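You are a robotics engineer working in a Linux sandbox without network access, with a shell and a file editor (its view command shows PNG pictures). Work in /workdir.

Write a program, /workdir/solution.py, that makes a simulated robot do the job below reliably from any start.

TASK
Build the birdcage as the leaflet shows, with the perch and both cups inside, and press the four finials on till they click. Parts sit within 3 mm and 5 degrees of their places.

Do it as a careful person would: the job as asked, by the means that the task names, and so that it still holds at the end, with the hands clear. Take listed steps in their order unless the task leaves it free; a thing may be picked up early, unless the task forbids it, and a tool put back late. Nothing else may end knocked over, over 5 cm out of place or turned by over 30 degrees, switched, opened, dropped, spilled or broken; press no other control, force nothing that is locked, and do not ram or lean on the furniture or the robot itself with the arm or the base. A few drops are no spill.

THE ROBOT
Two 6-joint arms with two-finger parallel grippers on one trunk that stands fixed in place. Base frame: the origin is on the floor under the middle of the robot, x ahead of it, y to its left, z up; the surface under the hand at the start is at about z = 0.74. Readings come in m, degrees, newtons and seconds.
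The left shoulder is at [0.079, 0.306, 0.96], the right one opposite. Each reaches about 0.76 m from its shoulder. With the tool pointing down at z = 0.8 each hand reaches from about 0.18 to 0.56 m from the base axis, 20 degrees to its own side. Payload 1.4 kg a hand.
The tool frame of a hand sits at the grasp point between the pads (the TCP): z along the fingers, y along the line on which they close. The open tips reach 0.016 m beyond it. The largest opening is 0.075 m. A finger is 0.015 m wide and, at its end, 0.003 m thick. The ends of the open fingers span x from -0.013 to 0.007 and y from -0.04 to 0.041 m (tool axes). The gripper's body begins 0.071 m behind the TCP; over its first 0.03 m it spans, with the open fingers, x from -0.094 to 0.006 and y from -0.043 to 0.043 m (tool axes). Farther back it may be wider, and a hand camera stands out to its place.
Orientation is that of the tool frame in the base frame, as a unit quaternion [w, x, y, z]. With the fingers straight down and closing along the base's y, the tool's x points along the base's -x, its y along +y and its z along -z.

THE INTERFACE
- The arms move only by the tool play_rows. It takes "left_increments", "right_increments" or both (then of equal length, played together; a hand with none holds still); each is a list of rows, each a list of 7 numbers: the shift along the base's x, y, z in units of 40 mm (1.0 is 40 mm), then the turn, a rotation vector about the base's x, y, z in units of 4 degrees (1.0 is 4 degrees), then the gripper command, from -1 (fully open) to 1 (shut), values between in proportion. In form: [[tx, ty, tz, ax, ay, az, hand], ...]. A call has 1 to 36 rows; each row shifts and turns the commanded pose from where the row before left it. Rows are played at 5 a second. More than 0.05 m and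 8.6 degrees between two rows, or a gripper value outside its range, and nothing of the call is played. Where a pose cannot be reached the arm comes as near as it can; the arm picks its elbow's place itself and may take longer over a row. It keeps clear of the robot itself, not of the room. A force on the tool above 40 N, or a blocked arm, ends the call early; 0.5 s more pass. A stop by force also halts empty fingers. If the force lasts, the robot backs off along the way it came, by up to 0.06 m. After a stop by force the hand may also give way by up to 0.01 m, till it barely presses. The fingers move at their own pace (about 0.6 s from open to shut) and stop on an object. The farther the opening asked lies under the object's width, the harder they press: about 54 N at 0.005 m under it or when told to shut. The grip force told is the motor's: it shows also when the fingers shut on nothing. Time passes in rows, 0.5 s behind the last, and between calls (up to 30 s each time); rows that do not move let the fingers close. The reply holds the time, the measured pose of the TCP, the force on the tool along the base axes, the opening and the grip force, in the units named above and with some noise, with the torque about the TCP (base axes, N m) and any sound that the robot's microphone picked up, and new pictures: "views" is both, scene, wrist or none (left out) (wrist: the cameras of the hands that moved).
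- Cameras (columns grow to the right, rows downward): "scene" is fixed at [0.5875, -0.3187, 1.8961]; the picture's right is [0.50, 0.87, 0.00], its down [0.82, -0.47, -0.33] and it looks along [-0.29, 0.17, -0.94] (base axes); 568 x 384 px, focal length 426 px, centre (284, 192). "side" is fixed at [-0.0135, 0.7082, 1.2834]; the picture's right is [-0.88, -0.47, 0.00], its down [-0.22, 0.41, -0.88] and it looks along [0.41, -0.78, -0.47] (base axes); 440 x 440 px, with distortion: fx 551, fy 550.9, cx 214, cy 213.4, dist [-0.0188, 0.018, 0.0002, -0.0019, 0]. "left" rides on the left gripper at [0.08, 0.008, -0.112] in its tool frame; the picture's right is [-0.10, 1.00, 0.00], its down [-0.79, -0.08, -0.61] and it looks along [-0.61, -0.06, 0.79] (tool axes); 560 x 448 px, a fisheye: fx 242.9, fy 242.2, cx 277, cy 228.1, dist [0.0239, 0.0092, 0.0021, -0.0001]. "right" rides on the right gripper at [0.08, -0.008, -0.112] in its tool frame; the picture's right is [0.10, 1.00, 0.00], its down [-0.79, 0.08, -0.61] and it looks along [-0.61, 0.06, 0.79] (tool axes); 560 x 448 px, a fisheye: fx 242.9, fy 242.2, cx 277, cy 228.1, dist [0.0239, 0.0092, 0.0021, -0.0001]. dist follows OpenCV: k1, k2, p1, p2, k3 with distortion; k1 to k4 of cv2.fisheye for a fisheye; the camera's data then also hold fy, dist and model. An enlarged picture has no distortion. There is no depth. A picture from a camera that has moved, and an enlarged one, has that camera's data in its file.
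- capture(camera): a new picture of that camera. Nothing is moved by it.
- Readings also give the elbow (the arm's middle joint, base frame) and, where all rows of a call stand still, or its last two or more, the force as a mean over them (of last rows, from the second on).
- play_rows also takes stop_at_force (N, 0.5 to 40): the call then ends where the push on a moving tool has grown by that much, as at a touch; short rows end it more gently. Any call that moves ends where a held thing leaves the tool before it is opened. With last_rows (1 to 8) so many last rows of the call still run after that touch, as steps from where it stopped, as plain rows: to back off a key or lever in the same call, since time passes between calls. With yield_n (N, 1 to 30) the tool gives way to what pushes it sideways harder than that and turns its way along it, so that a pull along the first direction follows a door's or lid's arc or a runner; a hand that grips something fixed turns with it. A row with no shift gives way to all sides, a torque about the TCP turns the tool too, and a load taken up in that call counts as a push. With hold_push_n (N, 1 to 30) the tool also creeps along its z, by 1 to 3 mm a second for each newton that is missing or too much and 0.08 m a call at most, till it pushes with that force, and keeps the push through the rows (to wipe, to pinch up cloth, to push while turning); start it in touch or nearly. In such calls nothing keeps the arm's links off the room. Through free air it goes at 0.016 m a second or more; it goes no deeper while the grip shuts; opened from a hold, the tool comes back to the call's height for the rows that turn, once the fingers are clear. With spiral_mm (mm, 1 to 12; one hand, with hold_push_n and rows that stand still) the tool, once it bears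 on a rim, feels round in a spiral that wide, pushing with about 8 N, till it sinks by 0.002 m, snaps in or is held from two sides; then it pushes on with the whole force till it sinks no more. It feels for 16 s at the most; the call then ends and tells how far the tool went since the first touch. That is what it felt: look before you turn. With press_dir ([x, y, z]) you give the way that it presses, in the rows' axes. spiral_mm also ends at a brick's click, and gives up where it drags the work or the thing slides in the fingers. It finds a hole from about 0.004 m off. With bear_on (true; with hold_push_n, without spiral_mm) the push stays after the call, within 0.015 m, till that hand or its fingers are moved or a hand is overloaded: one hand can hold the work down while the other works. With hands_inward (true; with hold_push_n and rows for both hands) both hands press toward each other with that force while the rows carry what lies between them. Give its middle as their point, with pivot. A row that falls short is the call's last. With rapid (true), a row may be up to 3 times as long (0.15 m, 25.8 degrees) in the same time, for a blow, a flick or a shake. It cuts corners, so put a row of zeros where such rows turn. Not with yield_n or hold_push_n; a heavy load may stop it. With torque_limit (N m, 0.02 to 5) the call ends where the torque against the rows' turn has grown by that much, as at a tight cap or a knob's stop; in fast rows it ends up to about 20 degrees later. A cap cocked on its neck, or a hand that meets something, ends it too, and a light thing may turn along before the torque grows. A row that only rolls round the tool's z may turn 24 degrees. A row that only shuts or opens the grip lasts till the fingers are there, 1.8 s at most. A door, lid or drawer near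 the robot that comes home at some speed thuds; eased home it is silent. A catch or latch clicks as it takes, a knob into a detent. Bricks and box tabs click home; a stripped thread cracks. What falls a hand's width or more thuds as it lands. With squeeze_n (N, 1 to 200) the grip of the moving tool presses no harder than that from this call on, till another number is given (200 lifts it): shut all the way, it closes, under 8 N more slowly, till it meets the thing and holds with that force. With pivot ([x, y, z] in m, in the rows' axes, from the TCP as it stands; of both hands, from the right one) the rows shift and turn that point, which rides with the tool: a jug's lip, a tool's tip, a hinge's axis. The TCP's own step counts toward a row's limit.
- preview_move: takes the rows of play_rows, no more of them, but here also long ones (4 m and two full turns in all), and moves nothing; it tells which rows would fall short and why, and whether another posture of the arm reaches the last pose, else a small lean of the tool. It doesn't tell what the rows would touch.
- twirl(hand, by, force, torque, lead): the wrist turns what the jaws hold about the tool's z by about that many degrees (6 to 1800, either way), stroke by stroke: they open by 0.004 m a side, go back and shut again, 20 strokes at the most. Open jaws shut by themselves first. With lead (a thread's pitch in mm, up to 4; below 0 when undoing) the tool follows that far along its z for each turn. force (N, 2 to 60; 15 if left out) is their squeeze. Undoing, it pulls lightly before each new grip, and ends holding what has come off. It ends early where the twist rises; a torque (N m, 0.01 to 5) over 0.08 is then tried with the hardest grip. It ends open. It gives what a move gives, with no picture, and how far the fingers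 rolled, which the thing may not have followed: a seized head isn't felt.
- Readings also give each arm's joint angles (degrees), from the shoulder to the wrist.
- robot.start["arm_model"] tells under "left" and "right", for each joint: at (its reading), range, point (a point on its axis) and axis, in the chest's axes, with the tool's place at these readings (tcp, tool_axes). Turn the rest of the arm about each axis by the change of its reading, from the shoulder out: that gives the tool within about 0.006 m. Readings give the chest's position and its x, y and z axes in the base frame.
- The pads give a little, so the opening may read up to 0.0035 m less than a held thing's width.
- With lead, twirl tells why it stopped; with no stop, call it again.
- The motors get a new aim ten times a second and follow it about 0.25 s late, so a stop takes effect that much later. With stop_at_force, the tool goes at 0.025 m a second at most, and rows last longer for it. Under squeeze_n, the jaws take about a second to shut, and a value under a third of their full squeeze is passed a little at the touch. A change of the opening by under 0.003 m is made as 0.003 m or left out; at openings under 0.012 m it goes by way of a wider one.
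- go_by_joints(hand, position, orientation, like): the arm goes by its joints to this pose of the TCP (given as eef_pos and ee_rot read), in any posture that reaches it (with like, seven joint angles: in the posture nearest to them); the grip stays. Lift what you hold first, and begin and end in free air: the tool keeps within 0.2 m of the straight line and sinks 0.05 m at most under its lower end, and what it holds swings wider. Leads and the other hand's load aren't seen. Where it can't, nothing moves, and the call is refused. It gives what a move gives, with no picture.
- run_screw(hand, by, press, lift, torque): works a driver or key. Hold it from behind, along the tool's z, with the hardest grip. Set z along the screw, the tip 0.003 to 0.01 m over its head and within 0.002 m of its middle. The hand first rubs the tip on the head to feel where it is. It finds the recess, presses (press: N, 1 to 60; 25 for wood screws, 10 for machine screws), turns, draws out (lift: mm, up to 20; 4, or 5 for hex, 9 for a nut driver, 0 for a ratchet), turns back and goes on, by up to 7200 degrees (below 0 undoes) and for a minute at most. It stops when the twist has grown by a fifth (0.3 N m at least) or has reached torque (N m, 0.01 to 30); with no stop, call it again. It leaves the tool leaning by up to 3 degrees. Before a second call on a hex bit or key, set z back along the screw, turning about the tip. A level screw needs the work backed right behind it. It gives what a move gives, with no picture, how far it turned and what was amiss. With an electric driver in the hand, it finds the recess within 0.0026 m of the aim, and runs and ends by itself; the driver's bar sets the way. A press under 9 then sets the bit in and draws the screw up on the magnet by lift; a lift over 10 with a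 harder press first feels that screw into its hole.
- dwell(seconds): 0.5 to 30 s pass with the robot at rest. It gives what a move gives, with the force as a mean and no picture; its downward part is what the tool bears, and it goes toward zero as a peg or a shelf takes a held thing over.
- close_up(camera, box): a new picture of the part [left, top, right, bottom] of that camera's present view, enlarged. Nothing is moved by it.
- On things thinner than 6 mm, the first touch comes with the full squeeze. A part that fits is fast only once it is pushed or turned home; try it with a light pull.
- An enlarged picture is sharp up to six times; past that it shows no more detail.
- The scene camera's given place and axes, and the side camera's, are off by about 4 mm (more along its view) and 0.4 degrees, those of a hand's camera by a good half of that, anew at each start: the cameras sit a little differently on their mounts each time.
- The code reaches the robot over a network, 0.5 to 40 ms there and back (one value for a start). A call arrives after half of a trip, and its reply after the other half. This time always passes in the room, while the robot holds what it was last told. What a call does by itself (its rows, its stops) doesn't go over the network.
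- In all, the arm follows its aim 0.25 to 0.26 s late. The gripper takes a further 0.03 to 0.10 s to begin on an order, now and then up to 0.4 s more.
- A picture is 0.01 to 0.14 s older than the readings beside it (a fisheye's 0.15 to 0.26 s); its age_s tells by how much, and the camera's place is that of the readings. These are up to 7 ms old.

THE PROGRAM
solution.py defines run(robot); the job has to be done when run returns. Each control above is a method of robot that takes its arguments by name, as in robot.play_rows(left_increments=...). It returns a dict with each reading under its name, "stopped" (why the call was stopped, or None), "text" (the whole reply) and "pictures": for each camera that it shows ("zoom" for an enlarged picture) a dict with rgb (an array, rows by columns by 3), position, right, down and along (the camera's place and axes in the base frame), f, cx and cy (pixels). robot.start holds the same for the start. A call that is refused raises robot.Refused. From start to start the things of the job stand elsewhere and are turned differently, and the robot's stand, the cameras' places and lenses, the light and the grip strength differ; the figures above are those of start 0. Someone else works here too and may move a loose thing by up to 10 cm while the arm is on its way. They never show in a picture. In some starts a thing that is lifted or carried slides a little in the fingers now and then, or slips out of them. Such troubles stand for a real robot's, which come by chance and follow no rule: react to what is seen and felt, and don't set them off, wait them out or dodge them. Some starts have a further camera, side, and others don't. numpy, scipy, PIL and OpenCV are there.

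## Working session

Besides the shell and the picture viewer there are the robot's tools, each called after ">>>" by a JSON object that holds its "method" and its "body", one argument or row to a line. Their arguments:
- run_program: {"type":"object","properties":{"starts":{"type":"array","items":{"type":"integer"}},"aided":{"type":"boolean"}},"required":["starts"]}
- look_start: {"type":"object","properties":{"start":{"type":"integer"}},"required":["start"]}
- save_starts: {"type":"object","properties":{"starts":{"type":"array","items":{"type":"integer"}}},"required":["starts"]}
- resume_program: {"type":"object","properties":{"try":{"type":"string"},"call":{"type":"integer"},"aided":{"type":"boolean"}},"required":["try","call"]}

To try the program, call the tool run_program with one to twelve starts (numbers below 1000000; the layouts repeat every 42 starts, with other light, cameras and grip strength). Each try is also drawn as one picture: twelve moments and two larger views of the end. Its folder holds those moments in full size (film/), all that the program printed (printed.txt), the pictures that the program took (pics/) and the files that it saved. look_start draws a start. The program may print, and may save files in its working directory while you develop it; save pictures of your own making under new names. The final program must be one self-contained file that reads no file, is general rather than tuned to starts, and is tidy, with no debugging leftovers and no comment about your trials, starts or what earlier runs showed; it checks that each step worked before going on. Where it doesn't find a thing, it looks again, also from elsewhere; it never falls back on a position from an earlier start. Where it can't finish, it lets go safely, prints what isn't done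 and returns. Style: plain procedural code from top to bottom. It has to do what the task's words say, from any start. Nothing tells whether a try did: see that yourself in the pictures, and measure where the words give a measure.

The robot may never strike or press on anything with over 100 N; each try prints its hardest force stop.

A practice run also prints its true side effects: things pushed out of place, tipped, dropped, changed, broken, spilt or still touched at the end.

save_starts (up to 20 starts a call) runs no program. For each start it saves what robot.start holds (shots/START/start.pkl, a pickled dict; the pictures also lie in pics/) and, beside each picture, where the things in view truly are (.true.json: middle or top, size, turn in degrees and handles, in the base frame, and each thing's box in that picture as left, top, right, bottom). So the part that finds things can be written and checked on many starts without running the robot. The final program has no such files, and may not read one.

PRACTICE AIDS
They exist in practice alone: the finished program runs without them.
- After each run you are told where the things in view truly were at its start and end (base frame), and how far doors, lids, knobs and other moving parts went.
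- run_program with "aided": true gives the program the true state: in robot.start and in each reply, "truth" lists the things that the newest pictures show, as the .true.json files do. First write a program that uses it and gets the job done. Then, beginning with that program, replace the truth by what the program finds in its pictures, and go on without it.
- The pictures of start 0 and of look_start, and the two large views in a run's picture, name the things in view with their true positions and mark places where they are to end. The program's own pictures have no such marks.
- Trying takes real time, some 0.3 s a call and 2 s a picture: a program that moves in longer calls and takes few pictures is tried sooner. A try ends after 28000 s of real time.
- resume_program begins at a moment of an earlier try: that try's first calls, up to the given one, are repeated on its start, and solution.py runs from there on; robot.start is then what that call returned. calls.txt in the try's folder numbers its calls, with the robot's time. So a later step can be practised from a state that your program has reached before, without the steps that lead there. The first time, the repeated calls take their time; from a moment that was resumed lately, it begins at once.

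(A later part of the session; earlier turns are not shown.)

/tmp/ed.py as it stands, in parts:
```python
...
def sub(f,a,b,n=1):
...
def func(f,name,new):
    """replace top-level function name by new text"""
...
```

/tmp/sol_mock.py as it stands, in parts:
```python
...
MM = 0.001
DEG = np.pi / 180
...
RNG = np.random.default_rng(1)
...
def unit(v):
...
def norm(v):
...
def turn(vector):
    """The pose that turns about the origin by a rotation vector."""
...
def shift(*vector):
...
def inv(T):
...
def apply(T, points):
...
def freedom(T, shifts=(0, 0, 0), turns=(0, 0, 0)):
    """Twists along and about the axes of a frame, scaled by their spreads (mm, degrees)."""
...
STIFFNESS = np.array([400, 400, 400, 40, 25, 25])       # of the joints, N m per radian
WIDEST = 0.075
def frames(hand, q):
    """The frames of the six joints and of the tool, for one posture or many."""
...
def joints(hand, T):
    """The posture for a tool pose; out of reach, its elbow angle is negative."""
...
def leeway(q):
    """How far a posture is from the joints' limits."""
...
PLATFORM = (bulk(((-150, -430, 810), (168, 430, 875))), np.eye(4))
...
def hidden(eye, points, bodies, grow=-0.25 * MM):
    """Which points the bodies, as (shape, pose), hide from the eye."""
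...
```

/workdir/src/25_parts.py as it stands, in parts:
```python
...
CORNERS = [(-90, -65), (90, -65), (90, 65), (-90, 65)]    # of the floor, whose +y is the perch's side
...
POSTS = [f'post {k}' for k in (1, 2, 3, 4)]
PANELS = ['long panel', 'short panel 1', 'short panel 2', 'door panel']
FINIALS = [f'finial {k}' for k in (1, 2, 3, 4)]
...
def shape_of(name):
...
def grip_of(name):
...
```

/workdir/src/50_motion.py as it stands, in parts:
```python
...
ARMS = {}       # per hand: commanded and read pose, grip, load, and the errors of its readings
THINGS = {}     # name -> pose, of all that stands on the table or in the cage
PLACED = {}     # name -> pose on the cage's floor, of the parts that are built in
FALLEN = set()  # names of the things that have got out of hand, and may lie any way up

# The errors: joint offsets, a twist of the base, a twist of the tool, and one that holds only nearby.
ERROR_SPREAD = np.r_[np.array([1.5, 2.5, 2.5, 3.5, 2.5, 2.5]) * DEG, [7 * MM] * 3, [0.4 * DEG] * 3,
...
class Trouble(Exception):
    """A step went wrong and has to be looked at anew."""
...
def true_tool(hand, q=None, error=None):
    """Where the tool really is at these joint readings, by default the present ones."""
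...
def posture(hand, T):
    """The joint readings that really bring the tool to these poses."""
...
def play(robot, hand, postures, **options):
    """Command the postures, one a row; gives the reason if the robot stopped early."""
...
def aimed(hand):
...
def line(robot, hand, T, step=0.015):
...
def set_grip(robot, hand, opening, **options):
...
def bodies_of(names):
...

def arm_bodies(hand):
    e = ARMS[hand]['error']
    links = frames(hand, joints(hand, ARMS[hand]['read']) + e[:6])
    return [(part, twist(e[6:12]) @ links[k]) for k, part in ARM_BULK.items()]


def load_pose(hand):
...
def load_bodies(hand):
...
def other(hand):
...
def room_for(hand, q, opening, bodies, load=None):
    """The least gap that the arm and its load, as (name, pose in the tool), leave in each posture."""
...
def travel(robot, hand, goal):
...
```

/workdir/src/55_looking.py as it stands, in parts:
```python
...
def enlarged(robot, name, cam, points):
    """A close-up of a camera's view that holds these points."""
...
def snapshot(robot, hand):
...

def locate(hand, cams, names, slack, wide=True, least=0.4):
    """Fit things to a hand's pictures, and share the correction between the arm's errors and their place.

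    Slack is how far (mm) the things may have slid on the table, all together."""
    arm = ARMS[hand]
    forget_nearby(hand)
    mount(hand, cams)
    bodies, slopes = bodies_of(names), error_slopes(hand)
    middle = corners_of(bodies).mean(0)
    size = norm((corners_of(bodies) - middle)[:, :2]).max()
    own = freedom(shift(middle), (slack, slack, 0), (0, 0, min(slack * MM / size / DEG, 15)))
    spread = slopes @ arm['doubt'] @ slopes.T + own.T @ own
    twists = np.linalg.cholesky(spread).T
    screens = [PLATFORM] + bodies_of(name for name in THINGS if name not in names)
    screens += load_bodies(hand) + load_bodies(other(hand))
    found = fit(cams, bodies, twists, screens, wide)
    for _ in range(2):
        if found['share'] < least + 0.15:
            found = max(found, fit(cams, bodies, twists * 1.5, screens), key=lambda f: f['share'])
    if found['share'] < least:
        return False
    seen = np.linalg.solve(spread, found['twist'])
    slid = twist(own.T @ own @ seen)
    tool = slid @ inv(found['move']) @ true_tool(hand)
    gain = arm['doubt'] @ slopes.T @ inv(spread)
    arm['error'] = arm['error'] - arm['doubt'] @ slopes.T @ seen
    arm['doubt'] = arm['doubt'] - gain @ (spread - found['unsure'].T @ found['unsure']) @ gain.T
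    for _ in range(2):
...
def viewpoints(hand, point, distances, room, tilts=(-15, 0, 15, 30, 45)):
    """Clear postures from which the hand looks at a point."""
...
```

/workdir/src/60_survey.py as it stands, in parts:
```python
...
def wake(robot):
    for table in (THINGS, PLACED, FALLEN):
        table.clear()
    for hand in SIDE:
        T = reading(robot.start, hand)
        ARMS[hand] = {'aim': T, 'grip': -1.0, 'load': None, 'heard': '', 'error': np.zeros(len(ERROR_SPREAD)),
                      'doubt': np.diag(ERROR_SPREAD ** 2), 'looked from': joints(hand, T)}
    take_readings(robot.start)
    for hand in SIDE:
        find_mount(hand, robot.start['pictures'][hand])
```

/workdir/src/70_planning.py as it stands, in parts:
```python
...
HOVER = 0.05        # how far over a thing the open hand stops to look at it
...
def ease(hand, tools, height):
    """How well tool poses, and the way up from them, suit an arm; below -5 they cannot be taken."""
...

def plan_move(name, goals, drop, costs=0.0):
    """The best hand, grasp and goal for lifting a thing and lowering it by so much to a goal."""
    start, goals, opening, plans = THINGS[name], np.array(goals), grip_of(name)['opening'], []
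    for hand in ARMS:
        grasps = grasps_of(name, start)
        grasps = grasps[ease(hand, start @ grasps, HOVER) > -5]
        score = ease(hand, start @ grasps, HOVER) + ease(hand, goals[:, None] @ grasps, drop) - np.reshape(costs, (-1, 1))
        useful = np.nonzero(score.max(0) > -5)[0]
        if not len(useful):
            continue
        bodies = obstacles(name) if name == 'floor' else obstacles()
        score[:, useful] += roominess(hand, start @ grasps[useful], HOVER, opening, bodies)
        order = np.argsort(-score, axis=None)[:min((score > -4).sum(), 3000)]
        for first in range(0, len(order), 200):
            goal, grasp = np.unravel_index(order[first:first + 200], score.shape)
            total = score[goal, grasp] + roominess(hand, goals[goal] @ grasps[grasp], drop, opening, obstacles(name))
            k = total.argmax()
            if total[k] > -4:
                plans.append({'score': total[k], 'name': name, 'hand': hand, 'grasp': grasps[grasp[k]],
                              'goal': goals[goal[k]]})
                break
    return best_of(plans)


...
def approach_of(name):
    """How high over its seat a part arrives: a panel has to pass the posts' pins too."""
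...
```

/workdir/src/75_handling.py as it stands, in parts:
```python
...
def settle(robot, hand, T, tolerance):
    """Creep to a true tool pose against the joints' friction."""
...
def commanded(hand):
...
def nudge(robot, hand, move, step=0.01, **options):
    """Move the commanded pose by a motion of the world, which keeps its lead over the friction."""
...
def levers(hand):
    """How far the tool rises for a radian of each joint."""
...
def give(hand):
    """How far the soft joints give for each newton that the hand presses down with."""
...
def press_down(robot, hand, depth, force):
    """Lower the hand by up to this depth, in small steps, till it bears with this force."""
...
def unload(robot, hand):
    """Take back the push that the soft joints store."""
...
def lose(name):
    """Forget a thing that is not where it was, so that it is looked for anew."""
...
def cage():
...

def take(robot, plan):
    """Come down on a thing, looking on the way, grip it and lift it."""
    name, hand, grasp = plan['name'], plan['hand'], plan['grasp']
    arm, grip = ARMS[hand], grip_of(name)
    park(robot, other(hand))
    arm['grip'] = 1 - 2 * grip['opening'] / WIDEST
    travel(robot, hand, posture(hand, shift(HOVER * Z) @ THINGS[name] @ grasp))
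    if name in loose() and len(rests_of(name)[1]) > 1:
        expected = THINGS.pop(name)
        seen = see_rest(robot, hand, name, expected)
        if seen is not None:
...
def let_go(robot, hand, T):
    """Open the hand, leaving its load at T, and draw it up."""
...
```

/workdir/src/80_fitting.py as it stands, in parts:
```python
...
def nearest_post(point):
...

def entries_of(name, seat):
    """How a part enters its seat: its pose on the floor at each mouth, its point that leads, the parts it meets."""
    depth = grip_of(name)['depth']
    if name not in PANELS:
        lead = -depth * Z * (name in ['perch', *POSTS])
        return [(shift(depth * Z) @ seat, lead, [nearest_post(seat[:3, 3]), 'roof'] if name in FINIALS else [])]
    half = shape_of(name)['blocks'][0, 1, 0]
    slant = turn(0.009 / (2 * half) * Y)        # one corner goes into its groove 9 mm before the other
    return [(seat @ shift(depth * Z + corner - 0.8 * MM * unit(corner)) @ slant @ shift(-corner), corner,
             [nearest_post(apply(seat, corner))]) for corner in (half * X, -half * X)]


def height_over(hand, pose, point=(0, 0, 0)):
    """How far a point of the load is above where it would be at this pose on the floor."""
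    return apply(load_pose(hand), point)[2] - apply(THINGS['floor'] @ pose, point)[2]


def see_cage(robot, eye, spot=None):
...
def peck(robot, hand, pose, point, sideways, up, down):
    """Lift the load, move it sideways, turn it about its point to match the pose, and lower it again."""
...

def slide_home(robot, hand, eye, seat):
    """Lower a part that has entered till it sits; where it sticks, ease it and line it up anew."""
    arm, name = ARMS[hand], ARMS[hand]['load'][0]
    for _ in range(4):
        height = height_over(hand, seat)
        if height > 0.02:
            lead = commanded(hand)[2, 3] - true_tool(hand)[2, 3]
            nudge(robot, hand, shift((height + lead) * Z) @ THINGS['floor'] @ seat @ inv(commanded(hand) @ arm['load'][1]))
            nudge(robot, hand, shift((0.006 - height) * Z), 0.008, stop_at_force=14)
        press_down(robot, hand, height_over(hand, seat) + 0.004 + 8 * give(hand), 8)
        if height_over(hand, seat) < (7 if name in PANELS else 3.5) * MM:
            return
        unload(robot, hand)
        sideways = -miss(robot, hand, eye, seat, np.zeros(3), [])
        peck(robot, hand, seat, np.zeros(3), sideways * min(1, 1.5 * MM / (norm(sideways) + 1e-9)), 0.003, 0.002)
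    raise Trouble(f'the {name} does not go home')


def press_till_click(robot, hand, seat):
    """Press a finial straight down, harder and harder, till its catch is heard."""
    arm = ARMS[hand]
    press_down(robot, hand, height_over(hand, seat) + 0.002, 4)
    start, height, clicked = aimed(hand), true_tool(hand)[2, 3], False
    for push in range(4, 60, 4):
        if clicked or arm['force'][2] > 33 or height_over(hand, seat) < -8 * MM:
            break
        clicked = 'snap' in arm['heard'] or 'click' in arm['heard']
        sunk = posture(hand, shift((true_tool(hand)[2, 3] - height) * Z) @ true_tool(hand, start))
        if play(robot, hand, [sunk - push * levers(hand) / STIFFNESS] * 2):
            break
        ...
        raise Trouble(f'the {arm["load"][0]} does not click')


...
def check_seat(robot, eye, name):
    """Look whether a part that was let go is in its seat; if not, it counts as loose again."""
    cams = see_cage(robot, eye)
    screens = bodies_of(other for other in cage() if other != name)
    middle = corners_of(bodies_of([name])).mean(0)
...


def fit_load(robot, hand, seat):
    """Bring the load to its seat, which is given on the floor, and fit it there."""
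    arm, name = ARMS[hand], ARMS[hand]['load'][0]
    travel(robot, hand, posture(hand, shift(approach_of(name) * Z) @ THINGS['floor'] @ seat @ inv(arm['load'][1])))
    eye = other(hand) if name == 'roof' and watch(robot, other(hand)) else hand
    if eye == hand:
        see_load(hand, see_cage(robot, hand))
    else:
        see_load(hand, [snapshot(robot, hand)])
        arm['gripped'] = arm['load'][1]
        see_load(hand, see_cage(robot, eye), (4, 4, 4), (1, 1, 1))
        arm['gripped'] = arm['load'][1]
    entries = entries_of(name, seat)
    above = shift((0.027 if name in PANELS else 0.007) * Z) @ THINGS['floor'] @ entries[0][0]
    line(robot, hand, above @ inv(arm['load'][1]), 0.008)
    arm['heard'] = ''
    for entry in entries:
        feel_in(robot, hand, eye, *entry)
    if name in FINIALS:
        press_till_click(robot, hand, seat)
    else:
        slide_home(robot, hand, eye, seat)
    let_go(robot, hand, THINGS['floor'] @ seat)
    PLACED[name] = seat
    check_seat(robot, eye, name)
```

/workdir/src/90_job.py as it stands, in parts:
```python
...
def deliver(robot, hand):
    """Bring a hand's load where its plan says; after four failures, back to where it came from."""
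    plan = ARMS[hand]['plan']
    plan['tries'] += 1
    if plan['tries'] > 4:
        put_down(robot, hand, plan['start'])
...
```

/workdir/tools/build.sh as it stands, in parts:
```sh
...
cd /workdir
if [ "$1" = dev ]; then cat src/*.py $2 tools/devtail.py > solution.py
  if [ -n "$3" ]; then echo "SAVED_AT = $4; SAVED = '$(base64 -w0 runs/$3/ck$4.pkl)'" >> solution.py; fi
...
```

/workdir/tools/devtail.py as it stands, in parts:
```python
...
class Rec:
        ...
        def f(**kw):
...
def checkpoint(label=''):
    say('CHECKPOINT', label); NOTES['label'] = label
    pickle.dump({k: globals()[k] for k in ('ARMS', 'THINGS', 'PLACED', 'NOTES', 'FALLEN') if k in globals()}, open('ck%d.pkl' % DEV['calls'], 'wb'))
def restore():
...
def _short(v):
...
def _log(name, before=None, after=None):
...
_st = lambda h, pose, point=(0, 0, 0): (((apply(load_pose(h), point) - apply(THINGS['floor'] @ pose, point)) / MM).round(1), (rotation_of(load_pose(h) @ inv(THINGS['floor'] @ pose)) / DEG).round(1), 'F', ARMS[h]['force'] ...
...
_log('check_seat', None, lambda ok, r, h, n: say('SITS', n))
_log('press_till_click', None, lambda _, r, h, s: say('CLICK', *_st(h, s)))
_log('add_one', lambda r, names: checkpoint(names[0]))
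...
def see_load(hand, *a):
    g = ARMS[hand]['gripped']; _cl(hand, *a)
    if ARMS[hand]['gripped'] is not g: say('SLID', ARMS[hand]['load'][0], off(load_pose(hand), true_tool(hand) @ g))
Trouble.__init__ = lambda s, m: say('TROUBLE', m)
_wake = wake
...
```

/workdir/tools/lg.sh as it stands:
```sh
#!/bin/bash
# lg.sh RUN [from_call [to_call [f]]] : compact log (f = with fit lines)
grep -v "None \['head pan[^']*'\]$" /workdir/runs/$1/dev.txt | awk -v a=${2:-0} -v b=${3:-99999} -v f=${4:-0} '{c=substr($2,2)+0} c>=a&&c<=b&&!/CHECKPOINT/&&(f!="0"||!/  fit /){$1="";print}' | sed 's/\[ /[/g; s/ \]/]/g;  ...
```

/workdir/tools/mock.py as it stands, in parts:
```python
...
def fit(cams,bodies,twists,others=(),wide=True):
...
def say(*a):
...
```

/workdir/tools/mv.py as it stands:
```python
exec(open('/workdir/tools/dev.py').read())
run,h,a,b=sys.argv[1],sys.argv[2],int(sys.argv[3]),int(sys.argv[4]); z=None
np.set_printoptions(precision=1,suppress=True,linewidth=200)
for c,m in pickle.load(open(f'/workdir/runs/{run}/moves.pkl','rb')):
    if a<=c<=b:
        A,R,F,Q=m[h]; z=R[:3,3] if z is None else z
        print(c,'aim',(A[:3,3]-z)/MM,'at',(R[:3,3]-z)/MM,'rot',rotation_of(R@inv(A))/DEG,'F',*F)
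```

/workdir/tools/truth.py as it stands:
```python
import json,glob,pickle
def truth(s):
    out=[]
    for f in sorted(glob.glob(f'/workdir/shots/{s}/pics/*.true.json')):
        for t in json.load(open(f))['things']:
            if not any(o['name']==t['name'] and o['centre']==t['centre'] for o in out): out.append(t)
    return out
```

```bash
cd /workdir; python3 tools/shares.py 017_start{4,11} 016_start7 014_start7 | grep "see_cage\|check"; W=120 tools/lg.sh 017_start4 752 790 | head; python3 tools/mv.py 017_start4 right 757 775; grep -h "CLICK\|snap" runs/017_start{4,11}/dev.txt | cut -c1-140 | sed 's/  */ /g'; cat tools/mock.py
```

```text
check_seat<g         'door panel'     x1 N  2  share p10 0.64 med 0.73 p90 0.83  n 113
check_seat<g         'finial'         x1 N 12  share p10 0.63 med 0.85 p90 0.95  n 85
check_seat<g         'long panel'     x1 N  2  share p10 0.70 med 0.75 p90 0.81  n 115
check_seat<g         'perch'          x1 N  2  share p10 0.72 med 0.80 p90 0.89  n 109
check_seat<g         'post'           x1 N  8  share p10 0.70 med 0.80 p90 0.83  n 179
check_seat<g         'roof'           x1 N  3  share p10 0.79 med 0.84 p90 0.89  n 353
check_seat<g         'seed cup'       x1 N  2  share p10 0.75 med 0.78 p90 0.81  n 119
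check_seat<g         'short panel'    x1 N  4  share p10 0.12 med 0.53 p90 0.75  n 45
check_seat<g         'water cup'      x1 N  2  share p10 0.60 med 0.65 p90 0.70  n 119
locate<see_cage      'floor'          x1 N150  share p10 0.46 med 0.66 p90 0.80  n 1094
locate<see_cage      'floor'          x2 N212  share p10 0.58 med 0.68 p90 0.83  n 820
see_load<check_load  'door panel'     x1 N  1  share p10 0.73 med 0.73 p90 0.73  n 132
see_load<check_load  'finial'         x1 N 11  share p10 0.53 med 0.92 p90 0.95  n 43
see_load<check_load  'floor'          x1 N  1  share p10 0.79 med 0.79 p90 0.79  n 387
see_load<check_load  'long panel'     x1 N  5  share p10 0.74 med 0.83 p90 0.93  n 124
see_load<check_load  'perch'          x1 N  1  share p10 0.87 med 0.87 p90 0.87  n 72
see_load<check_load  'post'           x1 N  5  share p10 0.71 med 0.73 p90 0.80  n 143
see_load<check_load  'roof'           x1 N  9  share p10 0.90 med 0.94 p90 0.94  n 212
see_load<check_load  'seed cup'       x1 N  2  share p10 0.45 med 0.55 p90 0.66  n 96
see_load<check_load  'short panel'    x1 N  3  share p10 0.84 med 0.86 p90 0.88  n 134
see_load<check_load  'water cup'      x1 N  1  share p10 0.54 med 0.54 p90 0.54  n 97
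#752 held .0163 [-.1 0 -2.2]
#757 miss [-1.52 -1.62 0] ['post 1', 'roof'] [-1.5 -1.6 8.5] [-.8 .8 .4] F [.5 -.4 .5]
#762 IN [-.4 -.5 -6.2] [-.3 -0 -.1] F [1.5 .6 .7]
#769 !! play_rows None ['heard: snap']
#771 CLICK [.3 -.7 -.2] [-.1 -.2 0] F [-.1 -.6 6.7]
#771 LETGO finial 1 [.3 -.7 -.2] [-.1 -.2 0] [-.1 -.6 6.7]
#775 SITS finial 1
#775 TAKE finial 2 right 3.99 [-4 30 120 16 9 -33]>[20 21 92 54 -8 35] to [411 -165 902]/-15
#778 REST finial 2 ('[-1.2 1.3 0] [0 0 1.1]', 'stands')
#787 held .0168 [.2 -.1 -2.2]
758 aim [ 0.5 -0.3 -0.2] at [0. 0. 0.] rot [-0.2 -0.1 -0.1] F 1.4 -0.5 0.1
759 aim [ 0.5 -0.3 -2.1] at [ 0.6 -0.6 -2.2] rot [-0.2  0.1 -0.2] F 1.3 0.6 1.0
760 aim [ 0.5 -0.2 -3.9] at [-0.1 -0.5 -3.5] rot [-0.3 -0.  -0.1] F 1.1 0.4 -0.3
761 aim [ 0.5 -0.2 -5.8] at [ 0.1 -1.1 -4.8] rot [-0.3 -0.  -0.2] F -0.1 1.3 0.3
762 aim [ 0.5 -0.2 -7.6] at [-0.4 -0.8 -6.6] rot [-0.3 -0.  -0.1] F 1.5 0.6 0.7
763 aim [ 0.5 -0.2 -9.2] at [ 0.5 -1.2 -8.5] rot [-0.3 -0.  -0.2] F -0.5 0.3 1.0
764 aim [  0.5  -0.2 -10.7] at [ 0.  -0.7 -9.9] rot [-0.3 -0.  -0.1] F -0.4 -0.1 1.2
765 aim [  0.5  -0.2 -12.3] at [  0.4  -0.6 -11.4] rot [-0.3 -0.  -0.1] F 0.5 0.5 4.3
766 aim [ -0.4  -0.7 -13.4] at [  0.1  -0.8 -11.7] rot [ 0.  -0.5 -0.1] F 1.8 0.9 8.4
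767 aim [ -1.1  -1.3 -14.7] at [ -0.1  -1.1 -11.8] rot [ 0.3 -0.4 -0.2] F -0.1 0.6 11.5
768 aim [ -1.8  -1.8 -15.8] at [ -0.2  -1.2 -12. ] rot [ 0.5 -0.8 -0.3] F 0.8 0.0 14.7
769 aim [ -2.5  -2.3 -17.1] at [  0.   -1.8 -13.2] rot [ 0.5 -0.7  0.2] F -1.1 1.5 14.5
770 aim [ -3.1  -2.7 -19.2] at [ -0.4  -1.6 -13.7] rot [ 0.6 -0.9  0.2] F -0.2 -0.1 21.1
771 aim [  0.5  -0.1 -14.6] at [  0.3  -1.1 -12.6] rot [-0.1 -0.2  0. ] F -0.1 -0.6 6.7
772 aim [  0.5  -0.1 -13.4] at [  0.2  -0.8 -12.5] rot [-0.2 -0.1  0. ] F -1.1 -2.4 3.7
773 aim [  0.5  -0.1 -13.4] at [  0.   -0.9 -12.2] rot [-0.2  0.   0. ] F 0.7 0.3 -0.1
774 aim [ 0.5 -0.4 16.7] at [ 0.6 -1.2 16.1] rot [-0.2 -0.1  0. ] F 0.1 0.7 -1.6
1063.1 #769 !! play_rows None ['heard: snap']
1065.0 #771 CLICK [ 0.3 -0.7 -0.2] [-0.1 -0.2 0. ] F [-0.1 -0.6 6.7]
1097.0 #801 !! play_rows None ['heard: snap']
1098.9 #803 CLICK [ 1.3 -0.8 -0.9] [ 0. -0.9 0.1] F [3.1 1. 8.5]
1129.5 #830 !! play_rows None ['heard: snap']
1131.4 #832 CLICK [-0.3 0.1 -1.6] [ 0.3 0.1 -0.4] F [-1.4 0.8 8.8]
1164.3 #861 !! play_rows None ['heard: snap']
1166.2 #863 CLICK [ 1. 1.2 -1.6] [ 0.4 -0.3 0.1] F [0.1 0.2 7.4]
1492.4 #1189 !! play_rows None ['heard: snap']
1494.2 #1191 CLICK [-0.3 -0.7 -0.6] [-0.1 -0. 0.1] F [-0.2 -0.1 8.2]
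1527.3 #1221 !! play_rows None ['heard: snap']
1529.2 #1223 CLICK [ 0.3 0.8 -1.6] [ 0.5 -0.4 -0. ] F [-2.8 -0.7 8.5]
1561.2 #1250 !! play_rows None ['heard: snap']
1563.0 #1252 CLICK [ 0.4 1.2 -1.4] [ 0.6 -0.1 -0. ] F [0.3 0.4 6.2]
1599.5 #1282 !! play_rows None ['heard: snap']
1601.3 #1284 CLICK [ 1. 3.6 -2.3] [ 1.2 -0.9 -0.1] F [ 1.7 -0.7 8. ]
"""Kinematic stand-in for the robot: runs solution.py's logic with perfect vision. usage: mock.py [-v] starts..."""
import sys,os,pickle,time,json
sys.path.insert(0,'/workdir/tools')
from truth import truth
verbose='-v' in sys.argv
os.makedirs('/tmp/mock%d'%os.getpid(),exist_ok=True); os.chdir('/tmp/mock%d'%os.getpid())
exec(compile(open('/tmp/sol_mock.py' if os.environ.get('OMP_NUM_THREADS') else '/workdir/solution.py').read(),'solution.py','exec'))
WID={'floor':.063,'roof':.026,'perch':.013,'post':.02,'finial':.018,'seed cup':.036,'water cup':.036}
class Mock:
    class Refused(Exception): pass
    def __init__(s,n):
        s.start=pickle.load(open(f'/workdir/shots/{n}/start.pkl','rb')); s.T={h:reading(s.start,h) for h in SIDE}; s.o={h:.075 for h in SIDE}; s.clock=0; s.pics=0; s.held={h:None for h in SIDE}
        s.m={h:inv(s.T[h])@camera(s.start['pictures'][h])['T'] for h in SIDE}
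    def rep(s):
        r={'stopped':None,'text':'','clock':s.clock,'pictures':{}}
        for h,T in s.T.items(): r.update({h+'_eef_pos':T[:3,3],h+'_ee_rot':np.roll(Rotation.from_matrix(T[:3,:3]).as_quat(),1),h+'_opening':s.o[h],h+'_force':[0,0,0],h+'_torque':[0,0,0],h+'_gripper_force':0})
        return r
    def play_rows(s,**k):
        for h in SIDE:
            R=k.get(h+'_increments')
            if R is None: continue
            assert 0<len(R)<=36; s.clock+=.2*len(R)+.5
            for r in np.array(R):
                assert norm(r[:3])*.04<=.05 and norm(r[3:6])*4<=8.6 and abs(r[6])<=1,r
                s.T[h]=shift(r[:3]*.04)@about(s.T[h][:3,3],r[3:6]*4*DEG)@s.T[h]
                assert leeway(joints(h,s.T[h]))>-1e-3,('limit',h,joints(h,s.T[h])/DEG)
                o=(1-r[6])/2*.075
                if s.held[h] and o>s.held[h]: s.held[h]=None
                if o<.001 and not s.held[h]:
                    c=[(gap(np.r_[apply(s.T[h],[0,0,.006]),0][None,None],bodies_of([n]))[0],n) for n in THINGS if n not in('rack','leaflet')]
                    d,n=min(c)
                    if d<.004: s.held[h]=WID.get(kind_of(n),.008)
                s.o[h]=s.held[h] or o
        r=s.rep()
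        if any(ARMS[h]['load'] and 'finial' in ARMS[h]['load'][0] for h in SIDE) and s.T[h][2,3]>.89: r['text']='snap'
        return r
    def pic(s,c):
        s.pics+=1; p=dict(s.start['pictures'][c])
        if c in SIDE: T=s.T[c]@s.m[c]; p.update(position=T[:3,3],right=T[:3,0],down=T[:3,1],along=T[:3,2])
        return p
    def capture(s,camera): return {'pictures':{camera:s.pic(camera)}}
    def close_up(s,camera,box): return {'pictures':{'zoom':s.pic(camera)}}
    def dwell(s,seconds): s.clock+=seconds; return s.rep()
def fit(cams,bodies,twists,others=(),wide=True):
    return {'move':np.eye(4),'share':.9,'count':100,'twist':np.zeros(6),'unsure':twists*.2}
def lay(n):
    t=truth(n); W={}; g=lambda nm:[place(*x['centre'][:2],TABLE,x['yaw']*DEG) for x in t if x['name']==nm]
    W['floor']=g('cage floor')[0]; W['roof']=g('cage roof')[0]; W['rack']=g('door panel')[0]; W['leaflet']=W['rack']@place(.19,-.14,0)
    for c in('seed cup','water cup'):
        if g(c): W[c]=g(c)[0]
    F=[T@lying('finial') for T in g('finial')]
    for nm,T in zip(FINIALS,F): W[nm]=T
    r=np.random.default_rng(n)
    for nm in FINIALS+['seed cup','water cup']:
        while nm not in W:
            T=place(r.uniform(.22,.6),r.uniform(-.4,.1),TABLE,r.uniform(0,7))
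            if gap(np.r_[T[:3,3]+.01*Z,0][None,None],[(shape_of(k),v) for k,v in W.items()])[0]>.04: W[nm]=T@lying('finial') if 'fin' in nm else T
    return W
def spot(robot,source,cam,names):
    for nm in names:
        if nm not in THINGS and nm in WORLD: THINGS[nm]=WORLD[nm]
def examine(robot,source,cam,guess,variants,favour=0): return .9,0,guess
def see_rest(robot,hand,name,T):
    g=place(*apply(T,grip_of(name)['point'])[:2],TABLE,yaw_of(T))
    return g if T[2,2]>.7 else T
LAST=[0]
_log('let_go',lambda r,h,T:LAST.__setitem__(0,T))
def checkpoint(label=''): pass
LOW=[]
_log('take',lambda r,p:LOW.append('%s:%.1f'%(p['name'],p['score'])) if p['score']<(2.6 if 'fin' not in p['name'] else 1) else 0)
NT=[0]
_log('take',lambda r,p:NT.__setitem__(0,NT[0]+1))
_log('work_place',None,lambda T:LOW.append(_short(T)))
_say=say
def say(*a):
    if verbose: print(*a)
for n in [int(a) for a in sys.argv[1:] if a[0]!='-']:
    WORLD=lay(n); m=Mock(n); DEV['calls']=0; print('start',n,end=': '); LOW.clear(); run(m); print('takes',NT[0],*LOW); sys.stdout.flush()
```

```bash
cd /workdir; cp -r src /workdir/src_017; python3 - <<'E'
exec(open('/workdir/tools/ed.py').read())
# --- motion
sub('src/50_motion.py','''def arm_bodies(hand):
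    e = ARMS[hand]['error']
    links = frames(hand, joints(hand, ARMS[hand]['read']) + e[:6])
''','''def arm_bodies(hand, q=None):
    e = ARMS[hand]['error']
    links = frames(hand, (joints(hand, ARMS[hand]['read']) if q is None else q) + e[:6])
''')
sub('src/50_motion.py','''may lie any way up
''','''may lie any way up
SPOILT = []     # tool poses of the grasps that have led to a mishap
''')
sub('src/60_survey.py','(THINGS, PLACED, FALLEN)','(THINGS, PLACED, FALLEN, SPOILT)')
# --- locate
sub('src/55_looking.py','''    for _ in range(2):
        if found['share'] < least + 0.15:
            found = max(found, fit(cams, bodies, twists * 1.5, screens), key=lambda f: f['share'])
''','''    for scale in (1.6, 3, 2.2):
        wider = fit(cams, bodies, twists * scale, screens) if found['share'] < 0.6 else found
        found = wider if wider['share'] > found['share'] + 0.015 * scale else found
''')
sub('src/55_looking.py','def locate(hand, cams, names, slack, wide=True, least=0.4):','def locate(hand, cams, names, slack, least=0.4):')
sub('src/55_looking.py','found = fit(cams, bodies, twists, screens, wide)','found = fit(cams, bodies, twists, screens)')
# --- planning
sub('src/70_planning.py','''def plan_move(''','''def shunned(tools):
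    """How like these tool poses are to grasps that have failed."""
    return sum(np.exp(-((tools - T) ** 2 * [1, 1, 1, 600]).sum((-1, -2)) / 0.6) for T in SPOILT)


def plan_move(''')
sub('src/70_planning.py','''        score = ease(hand, start @ grasps, HOVER) + ease(hand, goals[:, None] @ grasps, drop) - np.reshape(costs, (-1, 1))
''','''        score = ease(hand, goals[:, None] @ grasps, drop) - np.reshape(costs, (-1, 1))
        score += ease(hand, start @ grasps, HOVER) - np.minimum(0.7 * shunned(start @ grasps), 2.5)
''')
sub('src/90_job.py','''    take(robot, plan)
    deliver(robot, plan['hand'])
''','''    SPOILT.append(THINGS[plan['name']] @ plan['grasp'])
    take(robot, plan)
    deliver(robot, plan['hand'])
    SPOILT.pop()
''')
sub('src/90_job.py',"after four failures","after three failures")
sub('src/90_job.py',"plan['tries'] > 4","plan['tries'] > 3")
# --- handling
func('src/75_handling.py','see_load','''
def see_load(hand, cams, slack=0.0):
    """Find how the load sits between the fingers: about as it was gripped, unless it has clearly slid or swung.

    Slack (mm) is given with pictures of the other hand, which show the load better but the fingers not at all."""
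    arm, tool = ARMS[hand], true_tool(hand)
    name, screens = arm['load'][0], [PLATFORM] + bodies_of(THINGS)
    pad, T = tool @ shift(grip_of(name)['pad']), tool @ arm['gripped']

    def seen(drop, shifts, turns):
        twists = np.vstack([freedom(pad, np.hypot(shifts, slack), np.hypot(turns, slack / 3)),
                            freedom(T, turns=(0, 0, 3 * (name == 'roof')))])
        found = fit(cams, [(shape_of(name), shift(-drop * Z) @ T)], twists, screens)
        return found['share'] * (found['count'] > 25 or not drop), inv(tool) @ found['move'] @ shift(-drop * Z) @ T

    share, held = seen(0, (1, 0.4, 1), (0.5, 1, 0.5))
    if share < (0.72 if slack else 0.62):
        slid = max((seen(drop, (3, 0.6, 3), (1.2, 5, 1.2)) for drop in (0.002, 0.01, 0.02)), key=lambda s: s[0])
        if slid[0] > max(share + (0.05 if slack else 0.12), 0.45):
            share, held = slid
            arm['gripped'] = held
    if share > 0.3:
        arm['load'] = (name, held)
    if share > 0.55 and (slack or name == 'roof'):
        arm['gripped'] = held
''')
# --- fitting
F='src/80_fitting.py'
func(F,'entries_of','''
def entries_of(name, seat):
    """How a part enters its seat: its pose on the floor at each mouth, its point that leads, the parts it meets.

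    A part with several mouths to find is held at a slant, so that it finds them one by one."""
    depth = grip_of(name)['depth']
    if name in PANELS:
        half = shape_of(name)['blocks'][0, 1, 0]
        corners, slant, inset = [half * X, -half * X], turn(0.009 / (2 * half) * Y), 0.8 * MM
    elif name == 'roof':
        corners, slant, inset = np.c_[sorted(CORNERS), np.zeros(4)] * MM, turn(2 * DEG * X - 2.9 * DEG * Y), 0
    else:
        lead = -depth * Z * (name in ['perch', *POSTS])
        return [(shift(depth * Z) @ seat, lead, [nearest_post(seat[:3, 3]), 'roof'] if name in FINIALS else [])]
    return [(seat @ shift(depth * Z + corner - inset * unit(corner)) @ slant @ shift(-corner), corner,
             [nearest_post(apply(seat, corner))]) for corner in corners]
''')
func(F,'see_cage','''
def see_cage(robot, eyes, spot=None):
    """Find the cage with these hands' cameras, with close-ups of a spot on it; gives the pictures that are of use."""
    cams = []
    for eye in eyes:
        views = [snapshot(robot, eye)]
        if spot is not None:
            round_spot = apply(THINGS['floor'], spot) + 0.012 * np.vstack([np.eye(3), -np.eye(3)])
            views.append(enlarged(robot, eye, views[0], round_spot))
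        if locate(eye, views, cage(), *((0, 0.55) if cams else (1.0, 0.33))):
            cams += views
        elif not cams:
            lose('floor')
    return cams
''')
func(F,'miss','''
def miss(robot, hand, eyes, pose, point, met):
    """Look how far sideways the load's leading point is off its mouth."""
    cams = see_cage(robot, eyes, apply(pose, point))
    see_load(hand, cams, 2.0 * (eyes != [hand]))
    mouth = apply(THINGS['floor'] @ pose, point)
    if met:
        screens = bodies_of(name for name in cage() if name not in met) + load_bodies(hand)
        found = fit(cams, bodies_of(met), freedom(THINGS[met[0]], (0.4, 0.4, 0.3), (0.5, 0.5, 1)), screens)
        mouth = apply(found['move'], mouth) if found['share'] > 0.35 else mouth
    off, view = apply(load_pose(hand), point) - mouth, cams[0]['T'][:3, 3] - mouth
    if eyes == [hand] and ARMS[hand]['force'][2] > 5 and abs(off[2]) < 5 * MM:
        return off - view * off[2] / view[2]        # it touches, so what seems to be height is distance from the eye
    return off * [1, 1, 0]
''')
func(F,'feel_in','''
def feel_in(robot, hand, eyes, pose, point, met):
    """Try again and again, looking at each miss, till the load's point sinks into its mouth."""
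    arm, stray = ARMS[hand], np.zeros(3)
    for attempt in range(13):
        off = miss(robot, hand, eyes, pose, point, met)
        height = height_over(hand, pose, point)
        if height < -4.2 * MM and norm(off) < 3 * MM:
            return
        if height < -0.012:
            break
        before, stray = stray, RNG.normal(size=3) * [1, 1, 0] * np.clip(0.15 * (attempt - 1), 0, 1) * MM
        if attempt or arm['force'][2] > 5:
            up = max(0.0025 - height, 0.003) + max(arm['force'][2], 0) * give(hand)
            peck(robot, hand, pose, point, stray - before - 0.8 * (off - before), up, 0.007)
        else:
            peck(robot, hand, pose, point, -off, 0, np.clip(height + 0.002, 0, 0.008))
        press_down(robot, hand, height_over(hand, pose, point) + 0.007, 7)
        if eyes == [hand] and height_over(hand, pose, point) < -4.2 * MM:
            return
    raise Trouble(f'the {arm["load"][0]} does not go in')
''')
func(F,'slide_home','''
def slide_home(robot, hand, eye, seat):
    """Lower a part that has entered till it sits; where it sticks, ease it and line it up anew."""
    arm, name = ARMS[hand], ARMS[hand]['load'][0]
    for _ in range(4):
        height = height_over(hand, seat)
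        if name in PANELS + ['roof']:
            level = shift((height + commanded(hand)[2, 3] - true_tool(hand)[2, 3]) * Z) @ THINGS['floor'] @ seat
            nudge(robot, hand, level @ inv(commanded(hand) @ arm['load'][1]))
        if height > 0.02:
            nudge(robot, hand, shift((0.006 - height) * Z), 0.008, stop_at_force=14)
        press_down(robot, hand, height_over(hand, seat) + 0.004 + 8 * give(hand), 8)
        if eye == hand and height_over(hand, seat) < 3.5 * MM:
            return
        sideways = -miss(robot, hand, [eye], seat, np.zeros(3), [])
        if height_over(hand, seat) < 2.5 * MM:
            return
        unload(robot, hand)
        peck(robot, hand, seat, np.zeros(3), sideways * min(1, 1.5 * MM / (norm(sideways) + 1e-9)), 0.003, 0.002)
    raise Trouble(f'the {name} does not go home')
''')
func(F,'press_till_click','''
def press_till_click(robot, hand, lowest):
    """Press straight down, harder and harder, till a catch is heard or the tool sinks to this level."""
    arm = ARMS[hand]
    press_down(robot, hand, true_tool(hand)[2, 3] - lowest, 4)
    start, height, clicked = commanded(hand), true_tool(hand)[2, 3], False
    for push in range(4, 60, 4):
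        if clicked or arm['force'][2] > 33 or true_tool(hand)[2, 3] < lowest - 8 * give(hand):
            break
        clicked = 'snap' in arm['heard']
        sunk = posture(hand, shift((true_tool(hand)[2, 3] - height) * Z) @ start)
        if play(robot, hand, [sunk - push * levers(hand) / STIFFNESS] * 2):
            break
    play(robot, hand, [posture(hand, shift((true_tool(hand)[2, 3] - height) * Z) @ start)] * 2)
    return 'snap' in arm['heard']


def snap_on(robot, hand, seat):
    """Press a finial on its pin and let it go; if it slides in the pinch, press on its dome with the fingertips."""
    name, dome = ARMS[hand]['load'][0], apply(THINGS['floor'] @ seat, 0.023 * Z)
    clicked = press_till_click(robot, hand, true_tool(hand)[2, 3] - height_over(hand, seat) - 0.002)
    let_go(robot, hand, THINGS['floor'] @ seat)
    if not clicked:
        PLACED[name] = seat
        check_seat(robot, hand, name)
        set_grip(robot, hand, 0.008)
        on_top = shift(dome - apply(true_tool(hand), (0.002, 0, 0.015))) @ true_tool(hand)
        line(robot, hand, shift(0.007 * Z) @ on_top, 0.008)
        settle(robot, hand, shift(0.007 * Z) @ on_top, 0.5 * MM)
        clicked = press_till_click(robot, hand, on_top[2, 3] - 0.005)
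        unload(robot, hand)
        nudge(robot, hand, shift(0.015 * Z))
    if not clicked:
        del PLACED[name]
        raise Trouble(f'the {name} does not click')
''')
func(F,'watch','''
def watch(robot, hand, seat):
    """Have the free hand look at the top of the cage from the side, best face on to a seat; false if it cannot."""
    eye, (name, held), goal = other(hand), ARMS[hand]['load'], THINGS['floor'] @ seat
    middle = apply(THINGS['floor'], (0, 0, 0.15))
    options = viewpoints(eye, (middle + goal[:3, 3] * [1, 1, 0] + middle * [0, 0, 1]) / 2, (0.17, 0.21, 0.25, 0.3),
                         0.04, (30, 45, 60, 75))
    lowered = arm_bodies(hand, posture(hand, goal @ inv(held)))
    options = options[room_for(eye, options, WIDEST, lowered) > 0.04] if len(options) else options
    if not len(options):
        return False
    places = (true_tool(eye, options) @ ARMS[eye]['mount'])[:, :3, 3]
    mouths = np.array([apply(THINGS['floor'] @ pose, point) for pose, point, _ in entries_of(name, seat)])
    screens = lowered + [PLATFORM] + bodies_of(thing for thing in THINGS if thing not in cage())
    view = unit(places - mouths.mean(0))
    score = np.minimum(leeway(options), 0.4) - 2 * norm(places - middle) - 0.15 * np.abs(options[:, 5])
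    score -= np.abs(view[:, 2] - 0.45) + [hidden(place, mouths, screens).mean() for place in places]
    score += (name in PANELS) * np.minimum(np.abs(view @ goal[:3, 1]), 0.75)
    travel(robot, eye, options[np.argmax(score + RNG.normal(size=len(score)) * 0.02)])
    return True
''')
sub(F,"cams = see_cage(robot, eye)\n    screens","cams = see_cage(robot, [eye])\n    screens")
func(F,'fit_load','''
def fit_load(robot, hand, seat):
    """Bring the load to its seat, which is given on the floor, and fit it there.

    A hand sees a panel edge on, and the roof hides the cage from it, so for these the other hand watches."""
    arm, name, eyes = ARMS[hand], ARMS[hand]['load'][0], [hand]
    travel(robot, hand, posture(hand, shift(approach_of(name) * Z) @ THINGS['floor'] @ seat @ inv(arm['load'][1])))
    if name in PANELS + ['roof'] and watch(robot, hand, seat):
        eyes = [other(hand)] + [hand] * (name in PANELS)
    if hand not in eyes:
        see_load(hand, [snapshot(robot, hand)])
    see_load(hand, see_cage(robot, eyes), 3.5 * (eyes != [hand]))
    entries = entries_of(name, seat)
    above = shift((0.027 if name in PANELS else 0.007) * Z) @ THINGS['floor'] @ entries[0][0]
    line(robot, hand, above @ inv(arm['load'][1]), 0.008)
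    arm['heard'] = ''
    for entry in entries:
        feel_in(robot, hand, eyes, *entry)
    if name in FINIALS:
        snap_on(robot, hand, seat)
    else:
        slide_home(robot, hand, eyes[0], seat)
        let_go(robot, hand, THINGS['floor'] @ seat)
    PLACED[name] = seat
    check_seat(robot, eyes[0], name)
''')
sub('tools/devtail.py',"lambda _, r, h, s: say('CLICK', *_st(h, s))","lambda c, r, h, s: say('CLICK', c, 'over lowest %.1f' % ((true_tool(h)[2, 3] - s) / MM))")
sub('tools/devtail.py',"if ARMS[hand]['gripped'] is not g:","if norm((ARMS[hand]['gripped'] - g)[:3, 3]) > 3 * MM:")
sub('tools/devtail.py',"'NOTES', 'FALLEN')","'NOTES', 'FALLEN', 'SPOILT')")
sub('tools/devtail.py',"Trouble.__init__","_log('watch', None, lambda ok, r, h, s: say('WATCH', ok, (aimed(other(h)) / DEG).round(), 'eye', _short((inv(THINGS['floor'] @ s) @ true_tool(other(h)) @ ARMS[other(h)]['mount'])[:3, 3]).round()))\nTrouble.__init__")
E
tools/build.sh dev; python3 tools/mock.py -v 20 | grep -v "^fit\|miss\|^held" | cut -c1-150 | tail -50
```

```text
2048 solution.py
!! play_rows None ['snap']
!! play_rows None ['snap']
!! play_rows None ['snap']
!! play_rows None ['snap']
!! play_rows None ['snap']
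!! play_rows None ['snap']
IN [-0.  0. -7.] [0. 0. 0.] F [0 0 0]
!! play_rows None ['snap']
!! play_rows None ['snap']
!! play_rows None ['snap']
!! play_rows None ['snap']
!! play_rows None ['snap']
!! play_rows None ['snap']
CLICK True over lowest -1.2
LETGO finial 2 [-0.   0.  -3.2] [0. 0. 0.] [0 0 0]
SITS finial 2
TAKE finial 3 right 4.00 [ 15.  41. 100.  29.   3. -15.]>[ 56.   9. 107.  54.  -2.  11.] to [230. -45. 902.]/-45
!! play_rows None ['snap']
!! play_rows None ['snap']
!! play_rows None ['snap']
!! play_rows None ['snap']
!! play_rows None ['snap']
!! play_rows None ['snap']
IN [-0.  0. -7.] [-0. -0.  0.] F [0 0 0]
!! play_rows None ['snap']
!! play_rows None ['snap']
!! play_rows None ['snap']
!! play_rows None ['snap']
!! play_rows None ['snap']
CLICK True over lowest -1.4
LETGO finial 3 [-0.   0.  -3.4] [-0.  0.  0.] [0 0 0]
SITS finial 3
TAKE finial 4 right 3.96 [  6.  47.  90.  25.   8. -23.]>[37. 28. 83. 51. -7. 21.] to [410. -45. 902.]/-75
!! play_rows None ['snap']
!! play_rows None ['snap']
!! play_rows None ['snap']
!! play_rows None ['snap']
!! play_rows None ['snap']
IN [-0.  0. -7.] [-0.  0. -0.] F [0 0 0]
!! play_rows None ['snap']
!! play_rows None ['snap']
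!! play_rows None ['snap']
!! play_rows None ['snap']
!! play_rows None ['snap']
CLICK True over lowest -2.7
LETGO finial 4 [-0.   0.  -4.7] [-0.  0. -0.] [0 0 0]
SITS finial 4
cpu 46.058044899
clock 722.0999999999974 calls 660 cpu 46
takes 22 [320.  20. 740.]/180
```

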